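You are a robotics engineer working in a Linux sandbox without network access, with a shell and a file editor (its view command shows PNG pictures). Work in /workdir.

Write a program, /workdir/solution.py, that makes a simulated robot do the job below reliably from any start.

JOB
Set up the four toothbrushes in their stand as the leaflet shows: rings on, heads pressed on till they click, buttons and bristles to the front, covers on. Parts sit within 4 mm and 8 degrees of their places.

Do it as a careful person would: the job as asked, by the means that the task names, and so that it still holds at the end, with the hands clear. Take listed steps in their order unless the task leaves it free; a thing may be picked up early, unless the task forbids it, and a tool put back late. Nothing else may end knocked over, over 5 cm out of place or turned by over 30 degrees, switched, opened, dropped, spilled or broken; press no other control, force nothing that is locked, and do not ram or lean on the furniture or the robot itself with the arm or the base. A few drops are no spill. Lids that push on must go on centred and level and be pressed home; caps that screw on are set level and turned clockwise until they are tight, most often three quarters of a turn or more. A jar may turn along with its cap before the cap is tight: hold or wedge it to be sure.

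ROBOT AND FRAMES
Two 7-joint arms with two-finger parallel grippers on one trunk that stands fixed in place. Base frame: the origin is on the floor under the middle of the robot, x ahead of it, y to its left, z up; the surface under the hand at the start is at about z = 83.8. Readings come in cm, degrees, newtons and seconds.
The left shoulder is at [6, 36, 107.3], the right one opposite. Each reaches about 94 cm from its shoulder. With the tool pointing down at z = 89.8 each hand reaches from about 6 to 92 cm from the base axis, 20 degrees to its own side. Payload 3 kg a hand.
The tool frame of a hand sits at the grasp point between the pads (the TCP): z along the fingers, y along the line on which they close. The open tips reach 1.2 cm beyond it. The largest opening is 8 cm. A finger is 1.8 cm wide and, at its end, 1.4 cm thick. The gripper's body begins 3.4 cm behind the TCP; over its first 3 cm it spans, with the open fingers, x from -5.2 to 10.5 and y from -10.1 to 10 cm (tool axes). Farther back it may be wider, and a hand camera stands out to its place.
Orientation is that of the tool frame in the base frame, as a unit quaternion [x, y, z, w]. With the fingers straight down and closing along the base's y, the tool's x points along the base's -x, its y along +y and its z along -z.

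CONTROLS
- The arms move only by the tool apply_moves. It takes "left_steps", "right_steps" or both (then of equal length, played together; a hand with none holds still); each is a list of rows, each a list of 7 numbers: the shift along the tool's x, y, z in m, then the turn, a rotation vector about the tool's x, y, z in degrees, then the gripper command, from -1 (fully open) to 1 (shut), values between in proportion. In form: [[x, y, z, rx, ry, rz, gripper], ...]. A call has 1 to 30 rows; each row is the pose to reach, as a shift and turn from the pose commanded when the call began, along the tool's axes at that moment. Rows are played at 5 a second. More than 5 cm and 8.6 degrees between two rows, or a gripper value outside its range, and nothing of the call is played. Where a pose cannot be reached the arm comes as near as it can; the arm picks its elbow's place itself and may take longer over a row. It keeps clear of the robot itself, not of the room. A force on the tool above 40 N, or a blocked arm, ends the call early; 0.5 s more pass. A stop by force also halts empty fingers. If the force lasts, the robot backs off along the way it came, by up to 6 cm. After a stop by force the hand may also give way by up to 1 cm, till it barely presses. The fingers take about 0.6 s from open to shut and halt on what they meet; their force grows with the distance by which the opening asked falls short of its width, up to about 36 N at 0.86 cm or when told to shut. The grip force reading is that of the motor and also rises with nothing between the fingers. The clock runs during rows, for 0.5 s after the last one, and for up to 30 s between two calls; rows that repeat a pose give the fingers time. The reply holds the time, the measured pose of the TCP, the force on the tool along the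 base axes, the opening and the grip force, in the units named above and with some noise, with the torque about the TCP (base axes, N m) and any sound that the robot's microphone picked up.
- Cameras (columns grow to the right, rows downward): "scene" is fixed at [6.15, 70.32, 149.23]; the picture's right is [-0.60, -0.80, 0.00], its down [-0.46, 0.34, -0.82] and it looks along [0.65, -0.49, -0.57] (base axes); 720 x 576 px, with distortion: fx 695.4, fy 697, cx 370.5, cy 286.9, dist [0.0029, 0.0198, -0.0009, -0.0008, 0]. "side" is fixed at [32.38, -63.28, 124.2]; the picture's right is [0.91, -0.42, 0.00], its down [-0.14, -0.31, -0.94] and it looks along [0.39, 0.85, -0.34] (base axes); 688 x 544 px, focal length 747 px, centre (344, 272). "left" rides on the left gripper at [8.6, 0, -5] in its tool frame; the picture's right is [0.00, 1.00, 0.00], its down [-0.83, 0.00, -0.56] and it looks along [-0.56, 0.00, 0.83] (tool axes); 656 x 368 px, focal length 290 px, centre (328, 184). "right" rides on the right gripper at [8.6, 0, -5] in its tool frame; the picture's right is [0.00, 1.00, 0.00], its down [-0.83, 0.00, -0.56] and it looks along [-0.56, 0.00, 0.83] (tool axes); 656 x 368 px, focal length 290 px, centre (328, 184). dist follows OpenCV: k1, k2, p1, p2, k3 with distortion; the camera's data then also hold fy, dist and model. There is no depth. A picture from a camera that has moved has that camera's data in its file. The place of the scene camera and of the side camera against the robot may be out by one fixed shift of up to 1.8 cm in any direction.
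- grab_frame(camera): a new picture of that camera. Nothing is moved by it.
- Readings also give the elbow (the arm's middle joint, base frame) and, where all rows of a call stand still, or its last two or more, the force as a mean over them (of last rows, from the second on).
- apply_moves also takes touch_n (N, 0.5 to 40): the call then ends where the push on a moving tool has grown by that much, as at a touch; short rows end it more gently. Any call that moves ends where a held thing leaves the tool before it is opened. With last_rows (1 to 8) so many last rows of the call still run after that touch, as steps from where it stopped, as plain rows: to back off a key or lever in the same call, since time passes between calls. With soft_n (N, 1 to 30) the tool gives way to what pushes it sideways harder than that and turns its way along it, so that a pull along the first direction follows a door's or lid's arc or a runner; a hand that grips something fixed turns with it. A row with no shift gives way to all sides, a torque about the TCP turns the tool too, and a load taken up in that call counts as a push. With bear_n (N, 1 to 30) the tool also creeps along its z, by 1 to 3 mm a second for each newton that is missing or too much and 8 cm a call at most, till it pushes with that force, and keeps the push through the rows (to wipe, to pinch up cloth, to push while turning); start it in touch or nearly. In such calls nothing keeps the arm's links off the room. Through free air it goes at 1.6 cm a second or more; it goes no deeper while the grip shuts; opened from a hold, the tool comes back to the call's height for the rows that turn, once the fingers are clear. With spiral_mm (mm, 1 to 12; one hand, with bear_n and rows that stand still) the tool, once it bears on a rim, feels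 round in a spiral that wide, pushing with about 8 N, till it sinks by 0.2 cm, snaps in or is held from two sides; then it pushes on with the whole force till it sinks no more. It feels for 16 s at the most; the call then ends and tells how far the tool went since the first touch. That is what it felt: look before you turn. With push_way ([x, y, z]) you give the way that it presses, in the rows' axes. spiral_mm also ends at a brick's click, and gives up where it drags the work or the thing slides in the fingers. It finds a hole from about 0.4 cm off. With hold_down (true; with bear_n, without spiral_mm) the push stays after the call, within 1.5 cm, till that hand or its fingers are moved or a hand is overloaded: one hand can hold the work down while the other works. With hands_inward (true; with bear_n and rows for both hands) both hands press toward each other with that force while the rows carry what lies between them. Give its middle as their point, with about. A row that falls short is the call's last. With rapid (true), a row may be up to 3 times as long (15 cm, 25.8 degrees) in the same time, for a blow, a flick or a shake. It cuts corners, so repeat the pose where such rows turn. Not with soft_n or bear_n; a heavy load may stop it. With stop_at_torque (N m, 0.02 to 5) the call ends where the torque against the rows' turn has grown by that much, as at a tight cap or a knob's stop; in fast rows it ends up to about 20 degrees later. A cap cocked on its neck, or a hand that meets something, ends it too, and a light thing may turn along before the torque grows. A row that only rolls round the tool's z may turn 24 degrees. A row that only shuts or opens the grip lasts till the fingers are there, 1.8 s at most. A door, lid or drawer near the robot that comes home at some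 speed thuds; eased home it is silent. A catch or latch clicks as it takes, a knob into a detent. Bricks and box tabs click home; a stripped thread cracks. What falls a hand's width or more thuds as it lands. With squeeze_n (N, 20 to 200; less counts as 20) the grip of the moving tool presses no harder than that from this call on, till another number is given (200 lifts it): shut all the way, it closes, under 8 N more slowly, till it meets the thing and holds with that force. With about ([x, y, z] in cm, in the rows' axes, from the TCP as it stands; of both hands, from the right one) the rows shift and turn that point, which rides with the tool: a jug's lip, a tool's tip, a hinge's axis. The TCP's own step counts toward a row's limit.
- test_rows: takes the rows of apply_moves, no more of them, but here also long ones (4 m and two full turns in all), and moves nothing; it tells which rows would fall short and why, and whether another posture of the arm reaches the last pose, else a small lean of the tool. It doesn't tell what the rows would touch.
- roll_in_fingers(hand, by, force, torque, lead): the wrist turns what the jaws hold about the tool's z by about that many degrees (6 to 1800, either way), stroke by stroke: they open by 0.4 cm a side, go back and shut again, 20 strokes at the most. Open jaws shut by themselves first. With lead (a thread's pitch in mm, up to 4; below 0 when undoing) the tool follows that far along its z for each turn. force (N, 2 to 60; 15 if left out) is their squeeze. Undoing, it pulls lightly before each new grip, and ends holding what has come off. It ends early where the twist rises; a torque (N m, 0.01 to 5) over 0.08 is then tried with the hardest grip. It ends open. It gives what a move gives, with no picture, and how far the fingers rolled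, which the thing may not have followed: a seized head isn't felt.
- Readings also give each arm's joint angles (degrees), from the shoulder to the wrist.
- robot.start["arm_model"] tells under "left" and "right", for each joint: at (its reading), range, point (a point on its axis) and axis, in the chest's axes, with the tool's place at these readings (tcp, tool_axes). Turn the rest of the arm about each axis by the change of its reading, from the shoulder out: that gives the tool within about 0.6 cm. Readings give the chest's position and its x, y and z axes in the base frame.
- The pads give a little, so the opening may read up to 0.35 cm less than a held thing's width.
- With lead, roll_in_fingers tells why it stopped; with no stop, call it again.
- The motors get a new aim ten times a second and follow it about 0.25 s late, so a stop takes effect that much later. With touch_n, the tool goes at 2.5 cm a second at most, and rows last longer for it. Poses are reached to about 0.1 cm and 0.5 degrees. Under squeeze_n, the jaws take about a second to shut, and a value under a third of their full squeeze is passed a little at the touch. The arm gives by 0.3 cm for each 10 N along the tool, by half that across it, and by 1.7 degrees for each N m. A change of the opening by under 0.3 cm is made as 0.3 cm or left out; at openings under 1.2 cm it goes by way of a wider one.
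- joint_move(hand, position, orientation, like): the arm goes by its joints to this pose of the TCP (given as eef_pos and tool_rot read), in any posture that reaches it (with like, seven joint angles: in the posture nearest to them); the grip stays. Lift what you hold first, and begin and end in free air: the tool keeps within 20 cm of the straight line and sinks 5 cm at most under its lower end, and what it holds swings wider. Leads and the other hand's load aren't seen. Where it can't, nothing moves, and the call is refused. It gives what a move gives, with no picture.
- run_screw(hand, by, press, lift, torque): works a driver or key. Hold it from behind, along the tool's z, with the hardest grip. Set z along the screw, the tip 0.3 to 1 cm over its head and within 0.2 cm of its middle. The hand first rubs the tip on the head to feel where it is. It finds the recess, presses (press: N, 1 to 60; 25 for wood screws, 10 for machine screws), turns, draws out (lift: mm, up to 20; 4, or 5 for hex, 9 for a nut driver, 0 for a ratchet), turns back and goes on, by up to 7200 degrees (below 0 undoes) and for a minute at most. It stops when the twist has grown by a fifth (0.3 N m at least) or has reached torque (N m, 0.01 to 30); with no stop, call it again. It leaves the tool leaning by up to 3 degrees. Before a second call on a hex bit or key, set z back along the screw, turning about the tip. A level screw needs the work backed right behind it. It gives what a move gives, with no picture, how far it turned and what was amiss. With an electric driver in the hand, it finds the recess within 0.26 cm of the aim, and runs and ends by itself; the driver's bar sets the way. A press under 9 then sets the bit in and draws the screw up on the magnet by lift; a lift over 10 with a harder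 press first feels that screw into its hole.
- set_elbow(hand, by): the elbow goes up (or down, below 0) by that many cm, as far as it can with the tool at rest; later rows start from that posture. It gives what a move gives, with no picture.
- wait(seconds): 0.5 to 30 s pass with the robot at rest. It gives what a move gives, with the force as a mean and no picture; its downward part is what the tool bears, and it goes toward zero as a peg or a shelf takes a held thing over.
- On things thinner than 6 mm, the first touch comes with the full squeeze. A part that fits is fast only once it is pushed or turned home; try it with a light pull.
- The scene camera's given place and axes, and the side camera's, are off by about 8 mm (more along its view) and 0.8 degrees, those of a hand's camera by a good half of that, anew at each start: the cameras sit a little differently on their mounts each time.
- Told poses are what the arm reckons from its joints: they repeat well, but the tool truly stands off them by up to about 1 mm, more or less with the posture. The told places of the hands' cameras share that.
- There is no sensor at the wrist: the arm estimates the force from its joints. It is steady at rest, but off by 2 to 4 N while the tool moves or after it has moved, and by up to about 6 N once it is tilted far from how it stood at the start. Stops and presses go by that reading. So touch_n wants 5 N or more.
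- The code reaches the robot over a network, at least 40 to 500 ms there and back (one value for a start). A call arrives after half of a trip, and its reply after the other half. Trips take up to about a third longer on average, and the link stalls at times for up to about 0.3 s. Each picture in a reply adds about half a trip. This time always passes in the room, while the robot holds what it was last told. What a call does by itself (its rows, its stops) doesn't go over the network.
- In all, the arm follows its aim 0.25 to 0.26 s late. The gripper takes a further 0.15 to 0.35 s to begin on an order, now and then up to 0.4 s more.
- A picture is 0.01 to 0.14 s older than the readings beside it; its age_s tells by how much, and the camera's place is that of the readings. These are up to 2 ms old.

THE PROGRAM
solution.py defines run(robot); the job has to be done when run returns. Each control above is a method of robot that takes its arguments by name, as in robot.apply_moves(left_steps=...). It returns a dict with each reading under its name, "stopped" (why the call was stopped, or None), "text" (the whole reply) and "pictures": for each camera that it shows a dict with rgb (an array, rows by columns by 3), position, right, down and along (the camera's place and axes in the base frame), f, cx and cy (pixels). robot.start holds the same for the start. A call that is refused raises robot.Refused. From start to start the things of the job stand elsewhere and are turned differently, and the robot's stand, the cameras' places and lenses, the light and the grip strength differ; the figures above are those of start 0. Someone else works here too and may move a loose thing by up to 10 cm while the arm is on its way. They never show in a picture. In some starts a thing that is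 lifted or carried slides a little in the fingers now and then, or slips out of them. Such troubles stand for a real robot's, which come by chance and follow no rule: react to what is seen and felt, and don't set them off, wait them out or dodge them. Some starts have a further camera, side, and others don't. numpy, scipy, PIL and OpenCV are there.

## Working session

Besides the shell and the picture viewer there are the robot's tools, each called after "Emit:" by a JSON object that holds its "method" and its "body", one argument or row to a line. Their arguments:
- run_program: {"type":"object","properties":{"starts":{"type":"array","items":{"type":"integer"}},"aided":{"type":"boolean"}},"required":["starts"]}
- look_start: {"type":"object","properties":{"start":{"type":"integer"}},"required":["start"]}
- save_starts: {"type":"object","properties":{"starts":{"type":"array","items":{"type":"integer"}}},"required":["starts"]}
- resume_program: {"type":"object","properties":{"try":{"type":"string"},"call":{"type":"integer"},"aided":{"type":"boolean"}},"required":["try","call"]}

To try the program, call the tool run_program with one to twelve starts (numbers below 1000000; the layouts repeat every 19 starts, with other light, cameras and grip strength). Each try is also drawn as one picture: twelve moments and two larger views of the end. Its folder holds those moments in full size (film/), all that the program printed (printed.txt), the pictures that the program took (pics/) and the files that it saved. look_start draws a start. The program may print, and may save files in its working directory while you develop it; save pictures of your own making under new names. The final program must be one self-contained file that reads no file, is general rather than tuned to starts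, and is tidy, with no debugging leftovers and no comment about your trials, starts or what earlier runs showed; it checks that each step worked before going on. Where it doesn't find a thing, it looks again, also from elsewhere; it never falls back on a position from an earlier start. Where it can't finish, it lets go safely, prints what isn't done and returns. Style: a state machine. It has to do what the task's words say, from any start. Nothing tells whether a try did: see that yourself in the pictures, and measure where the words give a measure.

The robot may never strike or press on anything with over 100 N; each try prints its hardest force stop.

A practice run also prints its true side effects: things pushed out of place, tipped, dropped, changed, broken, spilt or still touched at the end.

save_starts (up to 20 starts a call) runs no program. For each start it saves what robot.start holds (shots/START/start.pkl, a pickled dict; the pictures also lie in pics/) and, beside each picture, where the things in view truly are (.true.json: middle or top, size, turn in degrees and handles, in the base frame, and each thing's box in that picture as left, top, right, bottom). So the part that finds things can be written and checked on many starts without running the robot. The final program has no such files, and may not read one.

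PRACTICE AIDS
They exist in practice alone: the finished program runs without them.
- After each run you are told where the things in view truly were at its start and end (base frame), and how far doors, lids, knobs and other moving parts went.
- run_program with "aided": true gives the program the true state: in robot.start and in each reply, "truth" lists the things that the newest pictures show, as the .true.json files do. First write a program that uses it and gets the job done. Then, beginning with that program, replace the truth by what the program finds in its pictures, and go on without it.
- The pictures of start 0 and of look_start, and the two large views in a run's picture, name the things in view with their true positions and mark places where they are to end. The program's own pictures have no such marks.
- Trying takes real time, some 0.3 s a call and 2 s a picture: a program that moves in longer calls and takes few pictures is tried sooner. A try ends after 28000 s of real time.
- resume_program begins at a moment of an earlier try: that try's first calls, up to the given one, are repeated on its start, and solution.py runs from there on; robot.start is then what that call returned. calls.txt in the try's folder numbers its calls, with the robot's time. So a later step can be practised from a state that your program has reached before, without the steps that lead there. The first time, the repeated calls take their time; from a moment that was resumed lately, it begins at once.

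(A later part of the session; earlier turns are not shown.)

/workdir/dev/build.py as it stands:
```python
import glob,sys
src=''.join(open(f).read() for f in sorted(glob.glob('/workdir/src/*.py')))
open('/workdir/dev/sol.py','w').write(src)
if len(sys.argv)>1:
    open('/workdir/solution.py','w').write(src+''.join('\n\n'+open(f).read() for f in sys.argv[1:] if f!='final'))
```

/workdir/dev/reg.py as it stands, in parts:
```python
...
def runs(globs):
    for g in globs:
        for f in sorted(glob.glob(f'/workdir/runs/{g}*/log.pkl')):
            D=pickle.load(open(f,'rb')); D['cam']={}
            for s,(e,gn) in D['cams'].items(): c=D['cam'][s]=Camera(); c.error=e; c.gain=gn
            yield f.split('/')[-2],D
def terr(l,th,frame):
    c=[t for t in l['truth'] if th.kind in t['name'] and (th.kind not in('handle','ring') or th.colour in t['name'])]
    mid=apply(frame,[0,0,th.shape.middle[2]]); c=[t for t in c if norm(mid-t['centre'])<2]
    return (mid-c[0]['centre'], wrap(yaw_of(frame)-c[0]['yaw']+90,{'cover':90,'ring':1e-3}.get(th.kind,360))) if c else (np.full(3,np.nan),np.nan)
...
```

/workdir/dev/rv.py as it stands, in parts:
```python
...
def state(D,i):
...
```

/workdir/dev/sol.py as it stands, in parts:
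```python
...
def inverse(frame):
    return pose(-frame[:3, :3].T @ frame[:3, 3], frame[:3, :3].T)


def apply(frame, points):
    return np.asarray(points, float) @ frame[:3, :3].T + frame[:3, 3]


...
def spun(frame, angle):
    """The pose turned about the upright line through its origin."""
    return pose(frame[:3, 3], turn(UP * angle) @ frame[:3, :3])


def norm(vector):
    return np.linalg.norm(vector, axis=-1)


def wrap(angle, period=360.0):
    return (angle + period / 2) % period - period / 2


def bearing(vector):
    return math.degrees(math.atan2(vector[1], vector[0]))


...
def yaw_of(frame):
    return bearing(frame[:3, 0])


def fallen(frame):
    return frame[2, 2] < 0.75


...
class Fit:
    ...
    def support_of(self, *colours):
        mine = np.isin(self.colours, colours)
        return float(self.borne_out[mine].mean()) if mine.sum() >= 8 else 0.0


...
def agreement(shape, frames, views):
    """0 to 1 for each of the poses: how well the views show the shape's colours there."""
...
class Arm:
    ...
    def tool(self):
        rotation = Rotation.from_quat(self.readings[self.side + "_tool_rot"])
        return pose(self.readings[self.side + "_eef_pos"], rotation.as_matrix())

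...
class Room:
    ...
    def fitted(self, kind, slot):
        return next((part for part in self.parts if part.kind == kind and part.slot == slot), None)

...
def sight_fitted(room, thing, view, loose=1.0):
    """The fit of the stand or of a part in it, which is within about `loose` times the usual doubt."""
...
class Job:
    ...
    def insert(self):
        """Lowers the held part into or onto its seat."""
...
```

```bash
cd /workdir; python3 dev/build.py dev/hook.py; awk 'length>120' dev/sol.py | wc -l
```

```text
0
```

Emit:
{"method": "run_program", "body": {
  "starts": [2,9,14,17,21,48],
  "aided": true
}}

```text
start 2: the program ran to its end; ended at 820 s after 348 calls; force stops 0; side effects: none; picture: runs/039_start2/film.png
truly, at the start (base frame, cm): toothbrush stand middle [81.7, 15.9, 85.6], turned -80.0 degrees; teal toothbrush handle middle [85.4, 40.9, 92.0], turned -90.0 degrees; yellow marker ring middle [76.4, 47.6, 85.0], turned -90.0 degrees; blue brush cover middle [72.7, -2.1, 85.8], turned -93.0 degrees; black toothbrush handle middle [85.4, 54.1, 92.0], turned -90.0 degrees; red marker ring middle [74.8, 33.0, 85.0], turned -53.0 degrees; blue brush cover middle [72.4, -8.7, 85.8], turned -93.0 degrees; pink toothbrush handle middle [85.3, 34.3, 92.0], turned -90.0 degrees; green marker ring middle [76.4, 54.2, 85.0], turned -90.0 degrees; blue brush cover middle [72.0, -15.3, 85.8], turned -93.0 degrees; purple toothbrush handle middle [85.4, 47.5, 92.0], turned -90.0 degrees; orange marker ring middle [76.4, 41.0, 85.0], turned -90.0 degrees; blue brush cover middle [71.7, -21.9, 85.8], turned -93.0 degrees; white brush head middle [81.6, -2.6, 88.2], turned -93.0 degrees; white brush head middle [81.3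, -9.2, 88.2], turned -53.0 degrees; white brush head middle [81.0, -15.7, 88.2], turned -123.0 degrees
truly, at the end (base frame, cm): toothbrush stand middle [81.7, 15.9, 85.6], turned -80.0 degrees; teal toothbrush handle middle [80.5, 23.4, 92.1], turned -80.0 degrees; yellow marker ring middle [80.4, 23.3, 97.1], turned -104.0 degrees; blue brush cover middle [80.2, 23.3, 103.8], turned -80.0 degrees; black toothbrush handle middle [81.4, 18.5, 92.1], turned -80.0 degrees; red marker ring middle [81.4, 18.5, 97.1], turned -90.0 degrees; blue brush cover middle [81.0, 18.4, 103.8], turned -79.0 degrees; pink toothbrush handle middle [82.1, 13.4, 92.1], turned -80.0 degrees; green marker ring middle [82.1, 13.4, 97.1], turned -123.0 degrees; blue brush cover middle [81.9, 13.3, 103.8], turned -81.0 degrees; purple toothbrush handle middle [83.0, 8.5, 92.1], turned -79.0 degrees; orange marker ring middle [83.0, 8.5, 97.1], turned -94.0 degrees; blue brush cover middle [82.6, 8.5, 103.8], turned -80.0 degrees; white brush head middle [80.4, 23.3, 101.1], turned -81.0 degrees; white brush head middle [83.0, 8.5, 101.1], turned -81.0 degrees; white brush head middle [82.0, 13.4, 101.1], turned -81.0 degrees
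All four brushes are set up.

start 9: the program ran to its end; ended at 1164 s after 529 calls; force stops 0; side effects: none; picture: runs/039_start9/film.png
truly, at the start (base frame, cm): toothbrush stand middle [73.9, 5.1, 85.6], turned 2.0 degrees; teal toothbrush handle middle [76.9, 30.7, 92.0], turned -88.0 degrees; yellow marker ring middle [67.7, 37.1, 85.0], turned -88.0 degrees; blue brush cover middle [69.5, -13.3, 85.8], turned -85.0 degrees; black toothbrush handle middle [76.6, 43.9, 92.0], turned -88.0 degrees; red marker ring middle [68.1, 23.9, 85.0], turned -88.0 degrees; blue brush cover middle [70.1, -19.9, 85.8], turned -85.0 degrees; pink toothbrush handle middle [77.1, 24.1, 92.0], turned -88.0 degrees; green marker ring middle [67.6, 43.7, 85.0], turned -88.0 degrees; blue brush cover middle [70.0, -28.5, 85.8], turned 101.0 degrees; purple toothbrush handle middle [76.7, 37.3, 92.0], turned -88.0 degrees; orange marker ring middle [67.9, 30.5, 85.0], turned -88.0 degrees; blue brush cover middle [71.3, -33.0, 85.8], turned -85.0 degrees; white brush head middle [78.3, -12.5, 88.2], turned -85.0 degrees; white brush head middle [79.0, -19.1, 88.2], turned -45.0 degrees; white brush head middle [79.6, -25.6, 88.2], turned -115.0 degrees
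truly, at the end (base frame, cm): toothbrush stand middle [73.9, 5.1, 85.6], turned 2.0 degrees; teal toothbrush handle middle [66.3, 4.7, 92.1], turned 100.0 degrees; yellow marker ring middle [66.2, 4.7, 97.1], turned -106.0 degrees; blue brush cover middle [81.3, 5.1, 103.8], turned -88.0 degrees; black toothbrush handle middle [71.4, 5.0, 92.1], turned 1.0 degrees; red marker ring middle [71.4, 5.1, 97.1], turned -110.0 degrees; blue brush cover middle [76.4, 4.9, 103.8], turned -86.0 degrees; pink toothbrush handle middle [76.3, 5.2, 92.1], turned 5.0 degrees; green marker ring middle [76.3, 5.2, 97.1], turned -120.0 degrees; blue brush cover middle [71.4, 4.7, 103.8], turned 1.0 degrees; purple toothbrush handle middle [81.3, 5.4, 92.1], turned 1.0 degrees; orange marker ring middle [81.3, 5.5, 97.1], turned -140.0 degrees; blue brush cover middle [66.3, 4.4, 103.8], turned -85.0 degrees; white brush head middle [76.3, 5.1, 101.1], turned 4.0 degrees; white brush head middle [71.4, 4.9, 101.1], turned 4.0 degrees; white brush head middle [66.3, 4.6, 101.1], turned 7.0 degrees
Setback: the teal handle slid in the fingers.
Setback: the teal handle slipped out of the fingers.
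All four brushes are set up.

start 14: the program ran to its end; ended at 895 s after 360 calls; force stops 0; side effects: none; picture: runs/039_start14/film.png
truly, at the start (base frame, cm): toothbrush stand middle [81.8, 17.9, 85.6], turned -90.0 degrees; teal toothbrush handle middle [80.5, 43.3, 92.0], turned -90.0 degrees; yellow marker ring middle [73.1, 51.1, 85.0], turned -20.0 degrees; blue brush cover middle [74.6, 0.1, 85.8], turned -90.0 degrees; black toothbrush handle middle [80.5, 56.5, 92.0], turned -90.0 degrees; red marker ring middle [71.5, 36.7, 85.0], turned -90.0 degrees; blue brush cover middle [74.7, -6.5, 85.8], turned -90.0 degrees; pink toothbrush handle middle [80.5, 36.7, 92.0], turned -90.0 degrees; green marker ring middle [72.9, 58.1, 85.0], turned 66.0 degrees; blue brush cover middle [74.7, -13.1, 85.8], turned -90.0 degrees; purple toothbrush handle middle [80.5, 49.9, 92.0], turned -90.0 degrees; orange marker ring middle [71.5, 43.3, 85.0], turned -90.0 degrees; blue brush cover middle [74.8, -19.7, 85.8], turned -90.0 degrees; white brush head middle [83.5, 0.2, 88.2], turned -90.0 degrees; white brush head middle [83.6, -6.5, 88.2], turned -50.0 degrees; white brush head middle [83.7, -13.0, 88.2], turned -120.0 degrees
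truly, at the end (base frame, cm): toothbrush stand middle [81.8, 17.9, 85.6], turned -90.0 degrees; teal toothbrush handle middle [81.8, 25.5, 92.1], turned -90.0 degrees; yellow marker ring middle [81.8, 25.5, 97.1], turned -58.0 degrees; blue brush cover middle [81.5, 10.5, 103.8], turned -90.0 degrees; black toothbrush handle middle [81.8, 20.4, 92.1], turned -90.0 degrees; red marker ring middle [81.8, 20.4, 97.1], turned -110.0 degrees; blue brush cover middle [81.5, 25.5, 103.8], turned -90.0 degrees; pink toothbrush handle middle [81.8, 15.4, 92.1], turned -90.0 degrees; green marker ring middle [81.7, 15.4, 97.1], turned 31.0 degrees; blue brush cover middle [81.5, 15.4, 103.8], turned -90.0 degrees; purple toothbrush handle middle [81.8, 10.5, 92.1], turned -90.0 degrees; orange marker ring middle [81.8, 10.4, 97.1], turned -119.0 degrees; blue brush cover middle [81.4, 20.5, 103.8], turned 0.0 degrees; white brush head middle [81.7, 25.5, 101.1], turned -90.0 degrees; white brush head middle [81.7, 10.5, 101.1], turned -90.0 degrees; white brush head middle [81.7, 20.4, 101.1], turned -90.0 degrees
All four brushes are set up.

start 17: the program ran to its end; ended at 746 s after 315 calls; force stops 0; side effects: none; picture: runs/039_start17/film.png
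truly, at the start (base frame, cm): toothbrush stand middle [78.5, 11.9, 85.6], turned -76.0 degrees; teal toothbrush handle middle [82.4, 35.2, 92.0], turned -101.0 degrees; yellow marker ring middle [74.9, 43.4, 85.0], turned -101.0 degrees; blue brush cover middle [74.1, -6.8, 85.8], turned -86.0 degrees; black toothbrush handle middle [85.0, 48.2, 92.0], turned -101.0 degrees; red marker ring middle [70.6, 29.7, 85.0], turned -50.0 degrees; blue brush cover middle [74.6, -13.3, 85.8], turned -86.0 degrees; pink toothbrush handle middle [81.1, 28.7, 92.0], turned -101.0 degrees; green marker ring middle [76.1, 49.9, 85.0], turned -101.0 degrees; blue brush cover middle [75.1, -19.9, 85.8], turned -86.0 degrees; purple toothbrush handle middle [83.7, 41.7, 92.0], turned -101.0 degrees; orange marker ring middle [71.4, 35.6, 85.0], turned -143.0 degrees; blue brush cover middle [75.6, -26.5, 85.8], turned -86.0 degrees; white brush head middle [83.0, -6.1, 88.2], turned -86.0 degrees; white brush head middle [83.5, -12.7, 88.2], turned -46.0 degrees; white brush head middle [84.0, -19.2, 88.2], turned -116.0 degrees
truly, at the end (base frame, cm): toothbrush stand middle [78.5, 11.9, 85.6], turned -76.0 degrees; teal toothbrush handle middle [76.7, 19.1, 92.1], turned -77.0 degrees; yellow marker ring middle [76.7, 19.1, 97.1], turned -116.0 degrees; blue brush cover middle [77.6, 14.2, 103.8], turned -75.0 degrees; black toothbrush handle middle [77.9, 14.4, 92.1], turned -76.0 degrees; red marker ring middle [77.8, 14.4, 97.1], turned -73.0 degrees; blue brush cover middle [76.4, 19.1, 103.8], turned -76.0 degrees; pink toothbrush handle middle [79.0, 9.4, 92.1], turned -76.0 degrees; green marker ring middle [79.0, 9.4, 97.1], turned -122.0 degrees; blue brush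 cover middle [78.8, 9.3, 103.8], turned -166.0 degrees; purple toothbrush handle middle [80.2, 4.5, 92.1], turned -76.0 degrees; orange marker ring middle [80.2, 4.5, 97.1], turned -170.0 degrees; blue brush cover middle [80.0, 4.5, 103.8], turned -167.0 degrees; white brush head middle [76.6, 19.1, 101.1], turned -77.0 degrees; white brush head middle [77.8, 14.3, 101.1], turned -74.0 degrees; white brush head middle [80.1, 4.5, 101.1], turned -76.0 degrees
All four brushes are set up.

start 21: the program ran to its end; ended at 1223 s after 479 calls; force stops 0; side effects: none; picture: runs/039_start21/film.png
truly, at the start (base frame, cm): toothbrush stand middle [81.7, 15.9, 85.6], turned -80.0 degrees; teal toothbrush handle middle [85.4, 40.9, 92.0], turned -90.0 degrees; yellow marker ring middle [76.4, 47.6, 85.0], turned -90.0 degrees; blue brush cover middle [72.7, -2.1, 85.8], turned -93.0 degrees; black toothbrush handle middle [85.4, 54.1, 92.0], turned -90.0 degrees; red marker ring middle [74.8, 33.0, 85.0], turned -53.0 degrees; blue brush cover middle [72.4, -8.7, 85.8], turned -93.0 degrees; pink toothbrush handle middle [85.3, 34.3, 92.0], turned -90.0 degrees; green marker ring middle [76.4, 54.2, 85.0], turned -90.0 degrees; blue brush cover middle [72.0, -15.3, 85.8], turned -93.0 degrees; purple toothbrush handle middle [85.4, 47.5, 92.0], turned -90.0 degrees; orange marker ring middle [76.4, 41.0, 85.0], turned -90.0 degrees; blue brush cover middle [71.7, -21.9, 85.8], turned -93.0 degrees; white brush head middle [81.6, -2.6, 88.2], turned -93.0 degrees; white brush head middle [81.3, -9.2, 88.2], turned -53.0 degrees; white brush head middle [81.0, -15.7, 88.2], turned -123.0 degrees
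truly, at the end (base frame, cm): toothbrush stand middle [81.7, 15.9, 85.6], turned -80.0 degrees; teal toothbrush handle middle [80.4, 23.3, 92.1], turned -80.0 degrees; yellow marker ring middle [80.4, 23.3, 97.1], turned -111.0 degrees; blue brush cover middle [80.1, 23.3, 103.8], turned -80.0 degrees; black toothbrush handle middle [81.3, 18.5, 92.1], turned -79.0 degrees; red marker ring middle [81.3, 18.5, 97.1], turned -84.0 degrees; blue brush cover middle [81.0, 18.4, 103.8], turned -80.0 degrees; pink toothbrush handle middle [82.1, 13.5, 92.1], turned -81.0 degrees; green marker ring middle [82.1, 13.5, 97.1], turned -94.0 degrees; blue brush cover middle [81.8, 13.5, 103.8], turned -80.0 degrees; purple toothbrush handle middle [83.1, 8.6, 92.1], turned -79.0 degrees; orange marker ring middle [83.1, 8.6, 97.1], turned -91.0 degrees; blue brush cover middle [82.9, 8.6, 103.8], turned -80.0 degrees; white brush head middle [80.3, 23.3, 101.1], turned -80.0 degrees; white brush head middle [83.0, 8.6, 101.1], turned -80.0 degrees; white brush head middle [82.0, 13.5, 101.1], turned -81.0 degrees
Setback: the teal handle slid in the fingers.
Setback: the green ring slid in the fingers.
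Setback: the green ring slipped out of the fingers.
Setback: the left arm didn't get through: it fell short.
All four brushes are set up.

start 48: the program ran to its end; ended at 745 s after 320 calls; force stops 0; side effects: none; picture: runs/039_start48/film.png
truly, at the start (base frame, cm): toothbrush stand middle [78.1, 11.6, 85.6], turned -98.0 degrees; teal toothbrush handle middle [76.1, 35.4, 92.0], turned -90.0 degrees; yellow marker ring middle [67.1, 42.0, 85.0], turned -90.0 degrees; blue brush cover middle [68.3, -4.8, 85.8], turned -92.0 degrees; black toothbrush handle middle [76.1, 48.6, 92.0], turned -90.0 degrees; red marker ring middle [67.9, 27.0, 85.0], turned 150.0 degrees; blue brush cover middle [68.1, -11.4, 85.8], turned -92.0 degrees; pink toothbrush handle middle [76.1, 28.8, 92.0], turned -90.0 degrees; green marker ring middle [66.7, 50.5, 85.0], turned 48.0 degrees; blue brush cover middle [67.8, -18.0, 85.8], turned -92.0 degrees; purple toothbrush handle middle [76.1, 42.0, 92.0], turned -90.0 degrees; orange marker ring middle [67.1, 35.4, 85.0], turned -90.0 degrees; blue brush cover middle [67.6, -24.6, 85.8], turned -92.0 degrees; white brush head middle [77.2, -5.1, 88.2], turned -92.0 degrees; white brush head middle [77.0, -11.8, 88.2], turned -52.0 degrees; white brush head middle [76.7, -18.3, 88.2], turned -122.0 degrees
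truly, at the end (base frame, cm): toothbrush stand middle [78.1, 11.6, 85.6], turned -98.0 degrees; teal toothbrush handle middle [79.2, 19.0, 92.1], turned -98.0 degrees; yellow marker ring middle [79.1, 19.0, 97.1], turned -106.0 degrees; blue brush cover middle [78.8, 19.0, 103.8], turned -97.0 degrees; black toothbrush handle middle [78.5, 14.1, 92.1], turned -97.0 degrees; red marker ring middle [78.5, 14.0, 97.1], turned 170.0 degrees; blue brush cover middle [77.5, 9.2, 103.8], turned -98.0 degrees; pink toothbrush handle middle [77.7, 9.1, 92.1], turned -97.0 degrees; green marker ring middle [77.7, 9.1, 97.1], turned -62.0 degrees; blue brush cover middle [78.2, 14.1, 103.8], turned -98.0 degrees; purple toothbrush handle middle [77.0, 4.2, 92.1], turned -97.0 degrees; orange marker ring middle [77.0, 4.2, 97.1], turned -111.0 degrees; blue brush cover middle [76.7, 4.3, 103.8], turned 171.0 degrees; white brush head middle [79.1, 19.0, 101.1], turned -98.0 degrees; white brush head middle [78.4, 14.1, 101.1], turned -97.0 degrees; white brush head middle [77.6, 9.1, 101.1], turned -98.0 degrees
All four brushes are set up.
```

```bash
cd /workdir; grep -n "teal\|!!\|regain\|twist\|recover\|== call.*teal" runs/039_start9/dev.txt | cut -c1-210 | head -70
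```

```text
30:== call 79 t=208 cpu=46 teal handle at [76.99 30.89 84.59] -> 0  left side -45 pitch 0 cost 2.8
31:    sight_loose #21 teal handle d [ 0.01 -0.08 -0.  ] -1 err [0.1  0.11 0.04] 1 lean 0.1/0
36:  !! carry Setback('the teal handle slid in the fingers')
37:  recover
38:  regain
39:    sight_held #22 teal handle s 0.56/129 d [ 2.01  1.29 -2.25] [  2.8  -10.6   21.29] err [-0.97 -0.32 -0.42] 27 lean 11.0/1
40:  !! regain Setback('the teal handle slipped out of the fingers')
41:  recover
49:== call 121 t=316 cpu=74 teal handle at [69.49 13.82 83.76] -> 0  left side -105 pitch 0 cost 3.2
50:    sight_loose #36 teal handle d [0.   0.02 0.01] 0 err [0.13 0.04 0.02] 1 lean 0.3/0
54:    sight_held #37 teal handle s 0.79/219 d [0.05 0.03 0.05] [-0.04 -0.2   0.  ] err [0.12 0.11 0.03] 1 lean 0.1/0
57:    sight_fitted #38 teal handle s 0.91/152 own 0.95 b 0.00 d [ 0.14 -0.    0.03] 0 err [0.12 0.14 0.08] 0 lean 0.1/0
58:    sight_fitted #38 teal handle s 0.85/162 own 0.89 b 0.13 d [ 0.14 -0.01  0.03] -0 err [0.12 0.14 0.08] -28 lean 0.0/0
59:  twist
63:    sight_fitted #39 teal handle s 0.86/155 own 0.95 b 0.00 d [-0.01  0.   -0.02] 0 err [0.13 0.11 0.03] -28 lean 0.3/0
64:    sight_fitted #39 teal handle s 0.81/162 own 0.94 b 0.07 d [-0.03  0.01 -0.  ] -0 err [0.11 0.11 0.05] 168 lean 0.3/0
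65:  twist
69:    sight_fitted #40 teal handle s 0.68/158 own 0.75 b 0.19 d [-0.02  0.17  0.  ] -4 err [0.13 0.12 0.05] 164 lean 0.3/0
70:    sight_fitted #40 teal handle s 0.69/157 own 0.80 b 0.06 d [-0.02  0.14 -0.02] -0 err [0.15 0.12 0.03] -84 lean 0.3/0
71:  twist
75:    sight_fitted #41 teal handle s 0.88/154 own 0.96 b 0.00 d [-0.06 -0.04 -0.  ] 0 err [0.13 0.13 0.05] -84 lean 0.4/0
76:    sight_fitted #41 teal handle s 0.81/161 own 0.93 b 0.07 d [-0.03 -0.06 -0.02] 0 err [0.15 0.12 0.03] 108 lean 0.3/0
77:  twist
81:    sight_fitted #42 teal handle s 0.69/156 own 0.82 b 0.06 d [-0.02  0.04 -0.02] -2 err [0.14 0.1  0.03] 106 lean 0.2/0
82:    sight_fitted #42 teal handle s 0.71/160 own 0.85 b 0.00 d [-0.03  0.05 -0.  ] 0 err [0.13 0.1  0.05] -124 lean 0.3/0
83:  twist
87:    sight_fitted #43 teal handle s 0.84/153 own 0.92 b 0.00 d [-0.04  0.07 -0.02] 0 err [0.1  0.14 0.03] -123 lean 0.1/0
88:    sight_fitted #43 teal handle s 0.80/163 own 0.92 b 0.00 d [-0.03  0.08 -0.02] -0 err [0.1  0.14 0.03] -143 lean 0.0/0
89:  twist
93:    sight_fitted #44 teal handle s 0.86/154 own 0.95 b 0.00 d [ 0.02  0.07 -0.03] -0 err [0.15 0.11 0.02] -144 lean 0.2/0
94:    sight_fitted #44 teal handle s 0.75/156 own 0.88 b 0.00 d [ 0.04  0.06 -0.04] 0 err [0.16 0.11 0.01] -168 lean 0.2/0
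95:  twist
99:    sight_fitted #45 teal handle s 0.87/153 own 0.92 b 0.00 d [-0.06  0.01 -0.04] 0 err [0.14 0.1  0.01] -168 lean 0.2/0
100:    sight_fitted #45 teal handle s 0.87/154 own 0.91 b 0.00 d [-0.06  0.01 -0.04] -0 err [0.13 0.1  0.01] 12 lean 0.2/0
101:  twist
105:    sight_fitted #46 teal handle s 0.88/152 own 0.89 b 0.00 d [ 0.07 -0.03 -0.01] -0 err [0.18 0.07 0.04] 12 lean 0.3/0
106:    sight_fitted #46 teal handle s 0.89/152 own 0.90 b 0.00 d [ 0.06 -0.02 -0.01] -0 err [0.17 0.07 0.04] -172 lean 0.3/0
107:  twist
111:    sight_fitted #47 teal handle s 0.90/155 own 0.95 b 0.00 d [-0.01 -0.1  -0.04] 0 err [0.15 0.09 0.01] -173 lean 0.2/0
112:    sight_fitted #47 teal handle s 0.87/157 own 0.95 b 0.31 d [ 0.   -0.1  -0.03] 0 err [0.15 0.09 0.02] 35 lean 0.1/0
113:  twist
117:    sight_fitted #48 teal handle s 0.84/165 own 0.95 b 0.11 d [ 0.03  0.01 -0.04] 1 err [0.1  0.1  0.01] 38 lean 0.1/0
118:    sight_fitted #48 teal handle s 0.80/162 own 0.92 b 0.00 d [ 0.04  0.02 -0.04] 0 err [0.11 0.1  0.01] 148 lean 0.0/0
119:  twist
123:    sight_fitted #49 teal handle s 0.81/151 own 0.76 b 0.00 d [-0.03 -0.04 -0.02] 0 err [0.18 0.05 0.03] 148 lean 0.0/0
124:    sight_fitted #49 teal handle s 0.84/154 own 0.88 b 0.62 d [ 0.01 -0.05 -0.04] -0 err [0.2  0.04 0.01] -12 lean 0.1/0
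125:  twist
129:    sight_fitted #50 teal handle s 0.77/168 own 0.77 b 0.84 d [ 0.03  0.16 -0.03] 11 err [0.19 0.07 0.02] -0 lean 0.3/0
130:  twist
134:    sight_fitted #51 teal handle s 0.79/172 own 0.81 b 1.00 d [ 0.05  0.06 -0.06] 1 err [ 0.2   0.08 -0.01] 0 lean 0.2/0
135:  twist
139:    sight_fitted #52 teal handle s 0.88/167 own 0.92 b 0.89 d [ 0.05 -0.05 -0.05] 0 err [0.13 0.09 0.  ] 1 lean 0.2/0
140:  twist
144:    sight_fitted #53 teal handle s 0.72/156 own 0.80 b 0.71 d [ 0.    0.02 -0.03] 0 err [0.13 0.06 0.02] 1 lean 0.2/0
145:  twist
149:    sight_fitted #54 teal handle s 0.72/155 own 0.81 b 0.00 d [-0.12  0.08 -0.02] 0 err [0.12 0.11 0.03] 0 lean 0.1/0
150:    sight_fitted #54 teal handle s 0.67/163 own 0.81 b 0.13 d [-0.18  0.07 -0.02] -0 err [0.09 0.1  0.03] -12 lean 0.2/0
151:  twist
155:    sight_fitted #55 teal handle s 0.85/151 own 0.92 b 0.00 d [ 0.01  0.08 -0.03] 0 err [0.13 0.06 0.02] -12 lean 0.1/0
156:    sight_fitted #55 teal handle s 0.77/161 own 0.89 b 0.07 d [-0.01  0.09 -0.02] -0 err [0.11 0.06 0.03] -36 lean 0.1/0
157:  twist
161:    sight_fitted #56 teal handle s 0.91/151 own 1.00 b 0.00 d [ 0.    0.05 -0.05] 0 err [ 0.13  0.08 -0.1 ] -36 lean 0.2/0
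162:    sight_fitted #56 teal handle s 0.82/158 own 0.97 b 0.00 d [-0.    0.04 -0.04] 0 err [ 0.13  0.08 -0.09] -56 lean 0.1/0
163:  twist
167:    sight_fitted #57 teal handle s 0.88/153 own 0.93 b 0.00 d [ 0.04 -0.07 -0.03] 0 err [0.16 0.08 0.02] -56 lean 0.2/0
168:    sight_fitted #57 teal handle s 0.85/157 own 0.94 b 0.25 d [ 0.02 -0.07 -0.02] 0 err [0.15 0.08 0.03] 132 lean 0.1/0
169:  twist
173:    sight_fitted #58 teal handle s 0.77/155 own 0.92 b 0.00 d [-0.    0.08 -0.03] -2 err [0.15 0.11 0.02] 131 lean 0.3/0
174:    sight_fitted #58 teal handle s 0.76/160 own 0.93 b 0.00 d [-0.    0.08 -0.03] 0 err [0.15 0.11 0.02] -100 lean 0.3/0
208:    sight_fitted #69 teal handle s 0.93/153 own 0.95 b 0.00 d [-0.02  0.05  0.02] -0 err [0.12 0.12 0.07] -100 lean 0.1/0
```

```bash
cd /workdir; grep -n -B7 -A5 "fell short" runs/039_start21/dev.txt | cut -c1-230; python3 dev/hg.py '039*'
```

```text
95-    sight_loose #60 green ring d [ 0.04 -0.01 -0.03] -0 err [-0.15  0.04  0.09] -0 lean 0.2/34
96-      play t=559.1 {'touch_n': 6} n=13 at [71.81 36.93 85.95] left [ 0.06 -0.01 -0.01] F [ 0.6 -0.8  1.7] gap 3.8 heard '' 
97-      play t=560.8 {'squeeze_n': 20} n=2 at [71.8  36.94 85.95] left [-0.01  0.01  0.  ] F [ 0.9 -1.   2. ] gap 2.35 heard '' 
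98-      play t=562.4 {'squeeze_n': 200} n=2 at [71.8  36.94 85.95] left [0. 0. 0.] F [ 1.  -0.9  2. ] gap 2.35 heard '' 
99-    sight_held #61 green ring s 0.51/115 d [ 0.43 -0.11 -0.4 ] [ -4.35 -18.12  -0.31] err [ 0.25 -0.04 -0.31] 0 lean 18.7/34
100-    sight_fitted #61 pink handle s 0.80/205 own 0.81 b 0.88 d [-0.12 -0.03 -0.04] -1 err [-0.05  0.    0.01] -0 lean 0.1/0
101-      REACH left  row 3 (row 3: the arm is stretched; short by 0.3 cm and 6.0 degrees) [23.3, 64.4, -26.7, 27.1, 25.1, 90.3, -7.8] [36.59, 26.88, 114.29]
102:  !! align Setback("the left arm didn't get through: it fell short")
103-  recover
104-  regain
105-    sight_held #62 green ring s 0.57/117 d [ 0.03  0.01 -0.07] [ 0.11 -0.26  0.  ] err [ 0.19 -0.09 -0.42] 0 lean 9.7/25
106-    sight_held #63 green ring s 0.60/116 d [ 0.06 -0.04 -0.02] [-0.59 -1.15 -0.  ] err [ 0.23 -0.04 -0.43] -0 lean 1.2/15
107-  put_down
36 grasps 26 with truth
gaps [(0.65, 3), (0.66, 6), (0.67, 20), (0.68, 7)]
yaw err [(0, 17), (1, 7), (2, 1), (3, 1)]
tilt [(0, 14), (1, 12)]
```

```bash
cd /workdir; export OMP_NUM_THREADS=1; cat dev/reg.py | head -40; grep -h "== call.*handle" runs/0[23]*/dev.txt | grep -v FALLEN | grep -o "side -\?[0-9]* pitch -\?[0-9]*" | sort | uniq -c; grep -n "def support_of" -A8 src/20_vision.py; grep -n "^def agreement" -A32 src/25_finding.py
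```

```text
"""re-run the close sightings of logged runs: reg.py KINDS run-globs"""
import sys; sys.path.insert(0,'/workdir/dev')
from rv import *
def runs(globs):
    for g in globs:
        for f in sorted(glob.glob(f'/workdir/runs/{g}*/log.pkl')):
            D=pickle.load(open(f,'rb')); D['cam']={}
            for s,(e,gn) in D['cams'].items(): c=D['cam'][s]=Camera(); c.error=e; c.gain=gn
            yield f.split('/')[-2],D
def terr(l,th,frame):
    c=[t for t in l['truth'] if th.kind in t['name'] and (th.kind not in('handle','ring') or th.colour in t['name'])]
    mid=apply(frame,[0,0,th.shape.middle[2]]); c=[t for t in c if norm(mid-t['centre'])<2]
    return (mid-c[0]['centre'], wrap(yaw_of(frame)-c[0]['yaw']+90,{'cover':90,'ring':1e-3}.get(th.kind,360))) if c else (np.full(3,np.nan),np.nan)
if __name__=='__main__':
    kinds=sys.argv[1].split(','); S={}
    for name,D in runs(sys.argv[2:]):
        for i,l in enumerate(D['log']):
            if l['state'] not in('approach','align','verify'): continue
            R,a,v=state(D,i)
            if l['state']=='align':
                th=a.load
                if th.kind not in kinds: continue
                f=sight_held(R,a,v)
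            else:
                th=min([p for p in R.parts if (p.slot is None)==(l['state']=='approach')],key=lambda p:norm(apply(p.frame,(0,0,GRIPS[p.kind].heights[0]+GRIPS[p.kind].hover))-v.tool[:3,3]))
                if th.kind not in kinds: continue
                f=sight_fitted(R,th,v) if l['state']=='verify' else fit(th.shape,th.frame,[v],resting(th.shape,.5,yaw_doubt(th,th.frame,v,8))(th.frame),R.neighbours(th),reach=.5)
            e,y=terr(l,th,f.frame); S.setdefault((str(th),l['state']),[]).append((min(f.support,f.support_of(th.colour)) if l['state']!='align' else f.support,norm(e[:2]),y,name[1:]+':'+str(i)))
    for k in sorted(S):
        a=np.array([r[:3] for r in S[k]]); w=sorted(S[k])[:3]
        print(k,len(a),'sup med %.2f'%np.median(a[:,0]),'xy med %.2f max %.2f'%(np.nanmedian(a[:,1]),np.nanmax(a[:,1])),'yaw rms %.1f'%np.sqrt(np.nanmean(a[:,2]**2)),' '.join('%.2f@%s'%(r[0],r[3].replace('start','')) for r in w))
      1 side -105 pitch 0
      1 side -15 pitch 0
      1 side -15 pitch 10
      1 side -30 pitch 0
      5 side -45 pitch 0
      1 side -45 pitch 10
      1 side -60 pitch 0
      1 side -60 pitch 30
      1 side -90 pitch 0
      2 side -90 pitch 10
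      2 side -90 pitch 25
     58 side 0 pitch 0
     43 side 0 pitch 10
     25 side 0 pitch 20
     24 side 0 pitch 25
     40 side 0 pitch 30
      2 side 15 pitch 0
      1 side 15 pitch 10
      2 side 30 pitch 0
      1 side 30 pitch 10
367:    def support_of(self, *colours):
368-        mine = np.isin(self.colours, colours)
369-        return float(self.borne_out[mine].mean()) if mine.sum() >= 8 else 0.0
370-
371-
372-class Doubt:
373-    """How far off a pose may be: shifts along and turns about the axes of the frame `about`."""
374-
375-    def __init__(self, about, shifts, turns):
5:def agreement(shape, frames, views):
6-    """0 to 1 for each of the poses: how well the views show the shape's colours there."""
7-    turns, places = frames[:, :3, :3].swapaxes(1, 2), frames[:, None, :3, 3]
8-    scores, weights = [], []
9-    for colour, (points, normals) in shape.samples.items():
10-        points, normals = points @ turns + places, normals @ turns
11-        matched, looked = np.full(len(frames), 1.0), np.full(len(frames), 3.0)
12-        for view in views:
13-            image = 1 - view.colour_map(shape.pieces[0].colour) if colour == "opening" else view.colour_map(colour)
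14-            values, seen = view.look_up(image, points)
15-            sight = view.eye - points
16-            facing = seen * np.clip(3 * (normals * sight).sum(-1) / norm(sight), 0, 1)
17-            if colour == "blue":  # a cover is glossy; its sides mirror what is round them
18-                facing *= ramp(normals[..., 2], 0.3, 0.7)
19-            matched += (facing * values).sum(1)
20-            looked += facing.sum(1)
21-        scores.append(matched / looked)
22-        weights.append(1.0 if colour in HUES or colour == "black" or fallen(frames[0]) else 0.3)
23-    return np.average(scores, axis=0, weights=weights)
24-
25-
26-def search(shape, guess, views, doubt):
27-    """The pose within the doubt round `guess` whose colours agree best, and that agreement."""
28-    chance = np.random.default_rng(0)
29-    states = np.zeros((1, 6))
30-    for share in (1.0, 0.5, 0.25, 0.12):
31-        states = np.vstack([states, chance.choice(states, 110) + share * doubt.sizes * chance.normal(size=(110, 6))])
32-        moves = np.tile(np.eye(4), (len(states), 1, 1))
33-        moves[:, :3, :3], moves[:, :3, 3] = turn(states[:, 3:]), states[:, :3]
34-        frames = doubt.about @ moves @ inverse(doubt.about) @ guess
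35-        scores = agreement(shape, frames, views)
36-        best = np.argsort(0.002 * norm(states / doubt.sizes) ** 2 - scores)[:8]
37-        states = states[best]
```

```bash
cd /workdir; export OMP_NUM_THREADS=1; cat > dev/bt.py <<'E'
"""button visibility: bt.py run-globs"""
import sys; sys.path.insert(0,'/workdir/dev')
from reg import *
rows=[]
for name,D in runs(sys.argv[1:]):
    for i,l in enumerate(D['log']):
        if l['state'] not in('approach','verify') or not l['truth']: continue
        R,a,v=state(D,i)
        hs=[p for p in R.parts if p.kind=='handle' and not fallen(p.frame) and norm(apply(p.frame,(0,0,18))-v.tool[:3,3])<2.2 and not (p.slot is not None and R.fitted('ring',p.slot))]
        if not hs: continue
        th=hs[0]; e,y=terr(l,th,th.frame)
        if np.isnan(y): continue
        th.frame=spun(th.frame,-y); true=th.frame.copy()
        to=apply(inverse(true),v.eye)-[1.38,0,8.7]; c=to[0]/norm(to)
        f=sight_fitted(R,th,v); th.frame=spun(f.frame,90)
        fr=np.array([spun(th.frame,t) for t in range(0,360,4)]); ag=agreement(th.shape,fr,[v]); th.frame=fr[ag.argmax()]
        g=sight_fitted(R,th,v); to2=apply(inverse(g.frame),v.eye)-[1.38,0,8.7]
        rows.append((c,bearing(apply(inverse(true),v.eye)),f.support_of('button'),g.support_of('button'),wrap(yaw_of(g.frame)-yaw_of(true)),to2[0]/norm(to2),th.colour,name[1:]+':'+str(i)))
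rows.sort()
for r in rows:
    if r[0]<.36 or r[2]<.7 or r[3]<.7 or abs(r[4])>4: print('cos %.2f brg %4.0f b %.2f | seek b %.2f err %4.0f cos %.2f %s %s'%r)
print(len(rows))
E
python3 dev/build.py; time python3 dev/bt.py '039*' '029*' '028*' '032*' | cut -c1-100
```

```text
cos -0.57 brg -175 b 0.00 | seek b 0.13 err  110 cos 0.06 teal 39_start9:41
cos -0.57 brg -175 b 0.00 | seek b 0.00 err  106 cos 0.02 teal 39_start9:58
cos -0.54 brg  158 b 0.00 | seek b 0.07 err   86 cos 0.09 teal 39_start9:42
cos -0.51 brg -150 b 0.00 | seek b 0.07 err  -74 cos 0.04 teal 39_start9:57
cos -0.49 brg -146 b 0.00 | seek b 0.00 err  -70 cos 0.05 teal 39_start9:40
cos -0.45 brg  139 b 0.00 | seek b 0.00 err -142 cos 0.02 teal 39_start9:43
cos -0.38 brg -128 b 0.00 | seek b 0.07 err  -54 cos 0.06 teal 39_start9:56
cos -0.35 brg  123 b 0.00 | seek b 0.00 err -158 cos 0.02 teal 39_start9:44
cos -0.31 brg -118 b 0.00 | seek b 0.00 err  -46 cos 0.08 teal 39_start9:39
cos -0.30 brg  114 b 0.00 | seek b 0.50 err -162 cos -0.02 pink 29_start46:66
cos -0.29 brg -113 b 0.00 | seek b 0.00 err  150 cos -0.15 pink 29_start46:52
cos -0.26 brg -111 b 0.00 | seek b 0.07 err  -34 cos 0.05 purple 29_start41:121
cos -0.25 brg -109 b 0.00 | seek b 0.08 err  -30 cos 0.02 teal 39_start9:55
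cos -0.21 brg  104 b 0.00 | seek b 0.00 err   -6 cos -0.26 pink 29_start46:65
cos -0.20 brg  104 b 0.00 | seek b 0.15 err   26 cos 0.03 teal 39_start9:46
cos -0.20 brg -103 b 0.00 | seek b 0.00 err  166 cos -0.09 teal 39_start9:36
cos -0.20 brg -103 b 0.00 | seek b 0.00 err  -22 cos -0.00 teal 39_start9:38
cos -0.19 brg  102 b 0.00 | seek b 0.36 err   26 cos 0.05 teal 39_start9:47
cos -0.17 brg  101 b 0.00 | seek b 0.46 err   22 cos 0.03 teal 39_start9:45
cos -0.13 brg   95 b 0.00 | seek b 0.00 err  -86 cos -0.58 pink 29_start46:26
cos -0.12 brg  -94 b 0.00 | seek b 0.00 err  170 cos -0.15 pink 39_start9:15
cos -0.12 brg  -92 b 0.45 | seek b 0.00 err  170 cos -0.16 pink 28_start28:15
cos -0.11 brg  -92 b 0.50 | seek b 0.00 err    2 cos -0.14 pink 28_start28:17
cos -0.10 brg  -92 b 0.00 | seek b 0.61 err  -26 cos 0.17 pink 39_start9:17
cos -0.09 brg  -89 b 0.24 | seek b 0.00 err -103 cos 0.63 purple 39_start9:12
cos -0.07 brg  -89 b 0.00 | seek b 0.00 err -170 cos -0.00 teal 39_start9:54
cos -0.07 brg  -88 b 0.17 | seek b 0.00 err  146 cos -0.49 purple 28_start28:12
cos -0.06 brg  -88 b 0.12 | seek b 0.18 err -174 cos -0.05 purple 39_start9:14
cos -0.06 brg   87 b 0.09 | seek b 0.00 err  -10 cos -0.15 pink 29_start46:25
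cos -0.05 brg   86 b 0.07 | seek b 0.22 err  166 cos 0.01 pink 29_start46:79
cos -0.04 brg   85 b 0.14 | seek b 0.00 err -110 cos -0.64 pink 29_start46:80
cos -0.03 brg  -84 b 0.06 | seek b 0.44 err   10 cos -0.14 purple 28_start28:14
cos 0.02 brg   78 b 0.00 | seek b 0.00 err  -98 cos -0.60 pink 29_start46:93
cos 0.06 brg   74 b 0.47 | seek b 0.00 err  -10 cos -0.02 teal 39_start9:48
cos 0.18 brg  -60 b 0.71 | seek b 0.65 err    6 cos 0.13 teal 39_start9:53
cos 0.24 brg   52 b 0.69 | seek b 0.56 err  -11 cos 0.16 teal 39_start9:49
cos 0.26 brg  -48 b 0.81 | seek b 0.81 err    2 cos 0.26 teal 29_start41:103
cos 0.28 brg   46 b 0.68 | seek b 0.62 err   -3 cos 0.29 pink 29_start46:39
cos 0.30 brg  -44 b 0.39 | seek b 0.44 err   -2 cos 0.30 black 39_start9:18
cos 0.31 brg  -43 b 0.44 | seek b 0.39 err    0 cos 0.30 teal 39_start9:21
cos 0.31 brg  -43 b 1.00 | seek b 1.00 err    1 cos 0.31 black 39_start9:20
cos 0.31 brg  -43 b 0.84 | seek b 0.84 err    1 cos 0.30 black 28_start28:20
cos 0.32 brg  -41 b 1.00 | seek b 1.00 err   -1 cos 0.32 black 28_start28:18
cos 0.33 brg  -41 b 0.58 | seek b 0.58 err    2 cos 0.32 teal 28_start28:23
cos 0.33 brg  -41 b 0.53 | seek b 0.47 err    0 cos 0.33 teal 28_start28:21
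cos 0.44 brg    3 b 0.65 | seek b 0.70 err   -1 cos 0.43 pink 29_start43:21
cos 0.45 brg   -3 b 1.00 | seek b 0.09 err   81 cos -0.03 teal 32_start103:22
cos 0.47 brg    3 b 1.00 | seek b 0.19 err   73 cos 0.11 teal 28_start27:21
cos 0.48 brg    6 b 0.65 | seek b 0.65 err   -2 cos 0.48 pink 29_start38:18
cos 0.48 brg    4 b 0.43 | seek b 0.36 err   -1 cos 0.45 black 29_start38:12
cos 0.48 brg   -1 b 0.57 | seek b 0.61 err   -2 cos 0.48 pink 28_start32:15
cos 0.49 brg   16 b 0.64 | seek b 0.64 err   -1 cos 0.49 purple 29_start43:18
cos 0.51 brg    1 b 0.54 | seek b 0.54 err    0 cos 0.51 teal 29_start43:15
cos 0.55 brg    4 b 0.96 | seek b 0.46 err   89 cos -0.04 pink 28_start30:21
cos 0.61 brg   -1 b 0.58 | seek b 0.19 err   89 cos -0.10 teal 32_start21:21
cos 0.62 brg   -2 b 0.97 | seek b 0.43 err  -97 cos -0.15 purple 32_start7:15
cos 0.62 brg   -1 b 0.53 | seek b 0.06 err   81 cos -0.00 teal 39_start21:22
cos 0.63 brg    1 b 0.95 | seek b 0.14 err   78 cos 0.06 black 29_start43:14
cos 0.63 brg    2 b 0.92 | seek b 0.22 err   89 cos -0.07 pink 28_start29:15
cos 0.64 brg   -3 b 0.42 | seek b 0.55 err   76 cos 0.04 pink 32_start21:15
cos 0.65 brg   -1 b 0.44 | seek b 0.43 err   73 cos 0.10 pink 39_start21:15
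cos 0.66 brg   -0 b 0.95 | seek b 0.35 err   77 cos 0.06 pink 39_start14:15
cos 0.66 brg   -3 b 1.00 | seek b 0.26 err   86 cos -0.08 pink 32_start40:15
cos 0.67 brg   -1 b 1.00 | seek b 0.41 err   86 cos -0.05 pink 29_start48:15
cos 0.67 brg   -0 b 1.00 | seek b 0.16 err   89 cos -0.09 pink 39_start48:15
cos 0.68 brg   -3 b 0.19 | seek b 0.21 err    0 cos 0.68 purple 32_start21:12
cos 0.68 brg   -2 b 0.21 | seek b 0.25 err  -82 cos 0.03 purple 39_start21:12
cos 0.68 brg    2 b 0.98 | seek b 0.70 err  -82 cos -0.03 purple 32_start21:14
cos 0.69 brg   -0 b 0.64 | seek b 0.16 err   77 cos 0.07 pink 39_start2:15
cos 0.69 brg    0 b 0.81 | seek b 0.32 err   73 cos 0.12 pink 32_start2:15
cos 0.69 brg    0 b 0.60 | seek b 0.57 err   -0 cos 0.69 purple 32_start2:12
cos 0.70 brg   -1 b 0.93 | seek b 0.16 err   89 cos -0.10 pink 28_start37:15
cos 0.70 brg   -1 b 1.00 | seek b 0.21 err   89 cos -0.10 pink 32_start37:15
241
real	0m28.371s
user	0m20.031s
sys	0m2.680s
```

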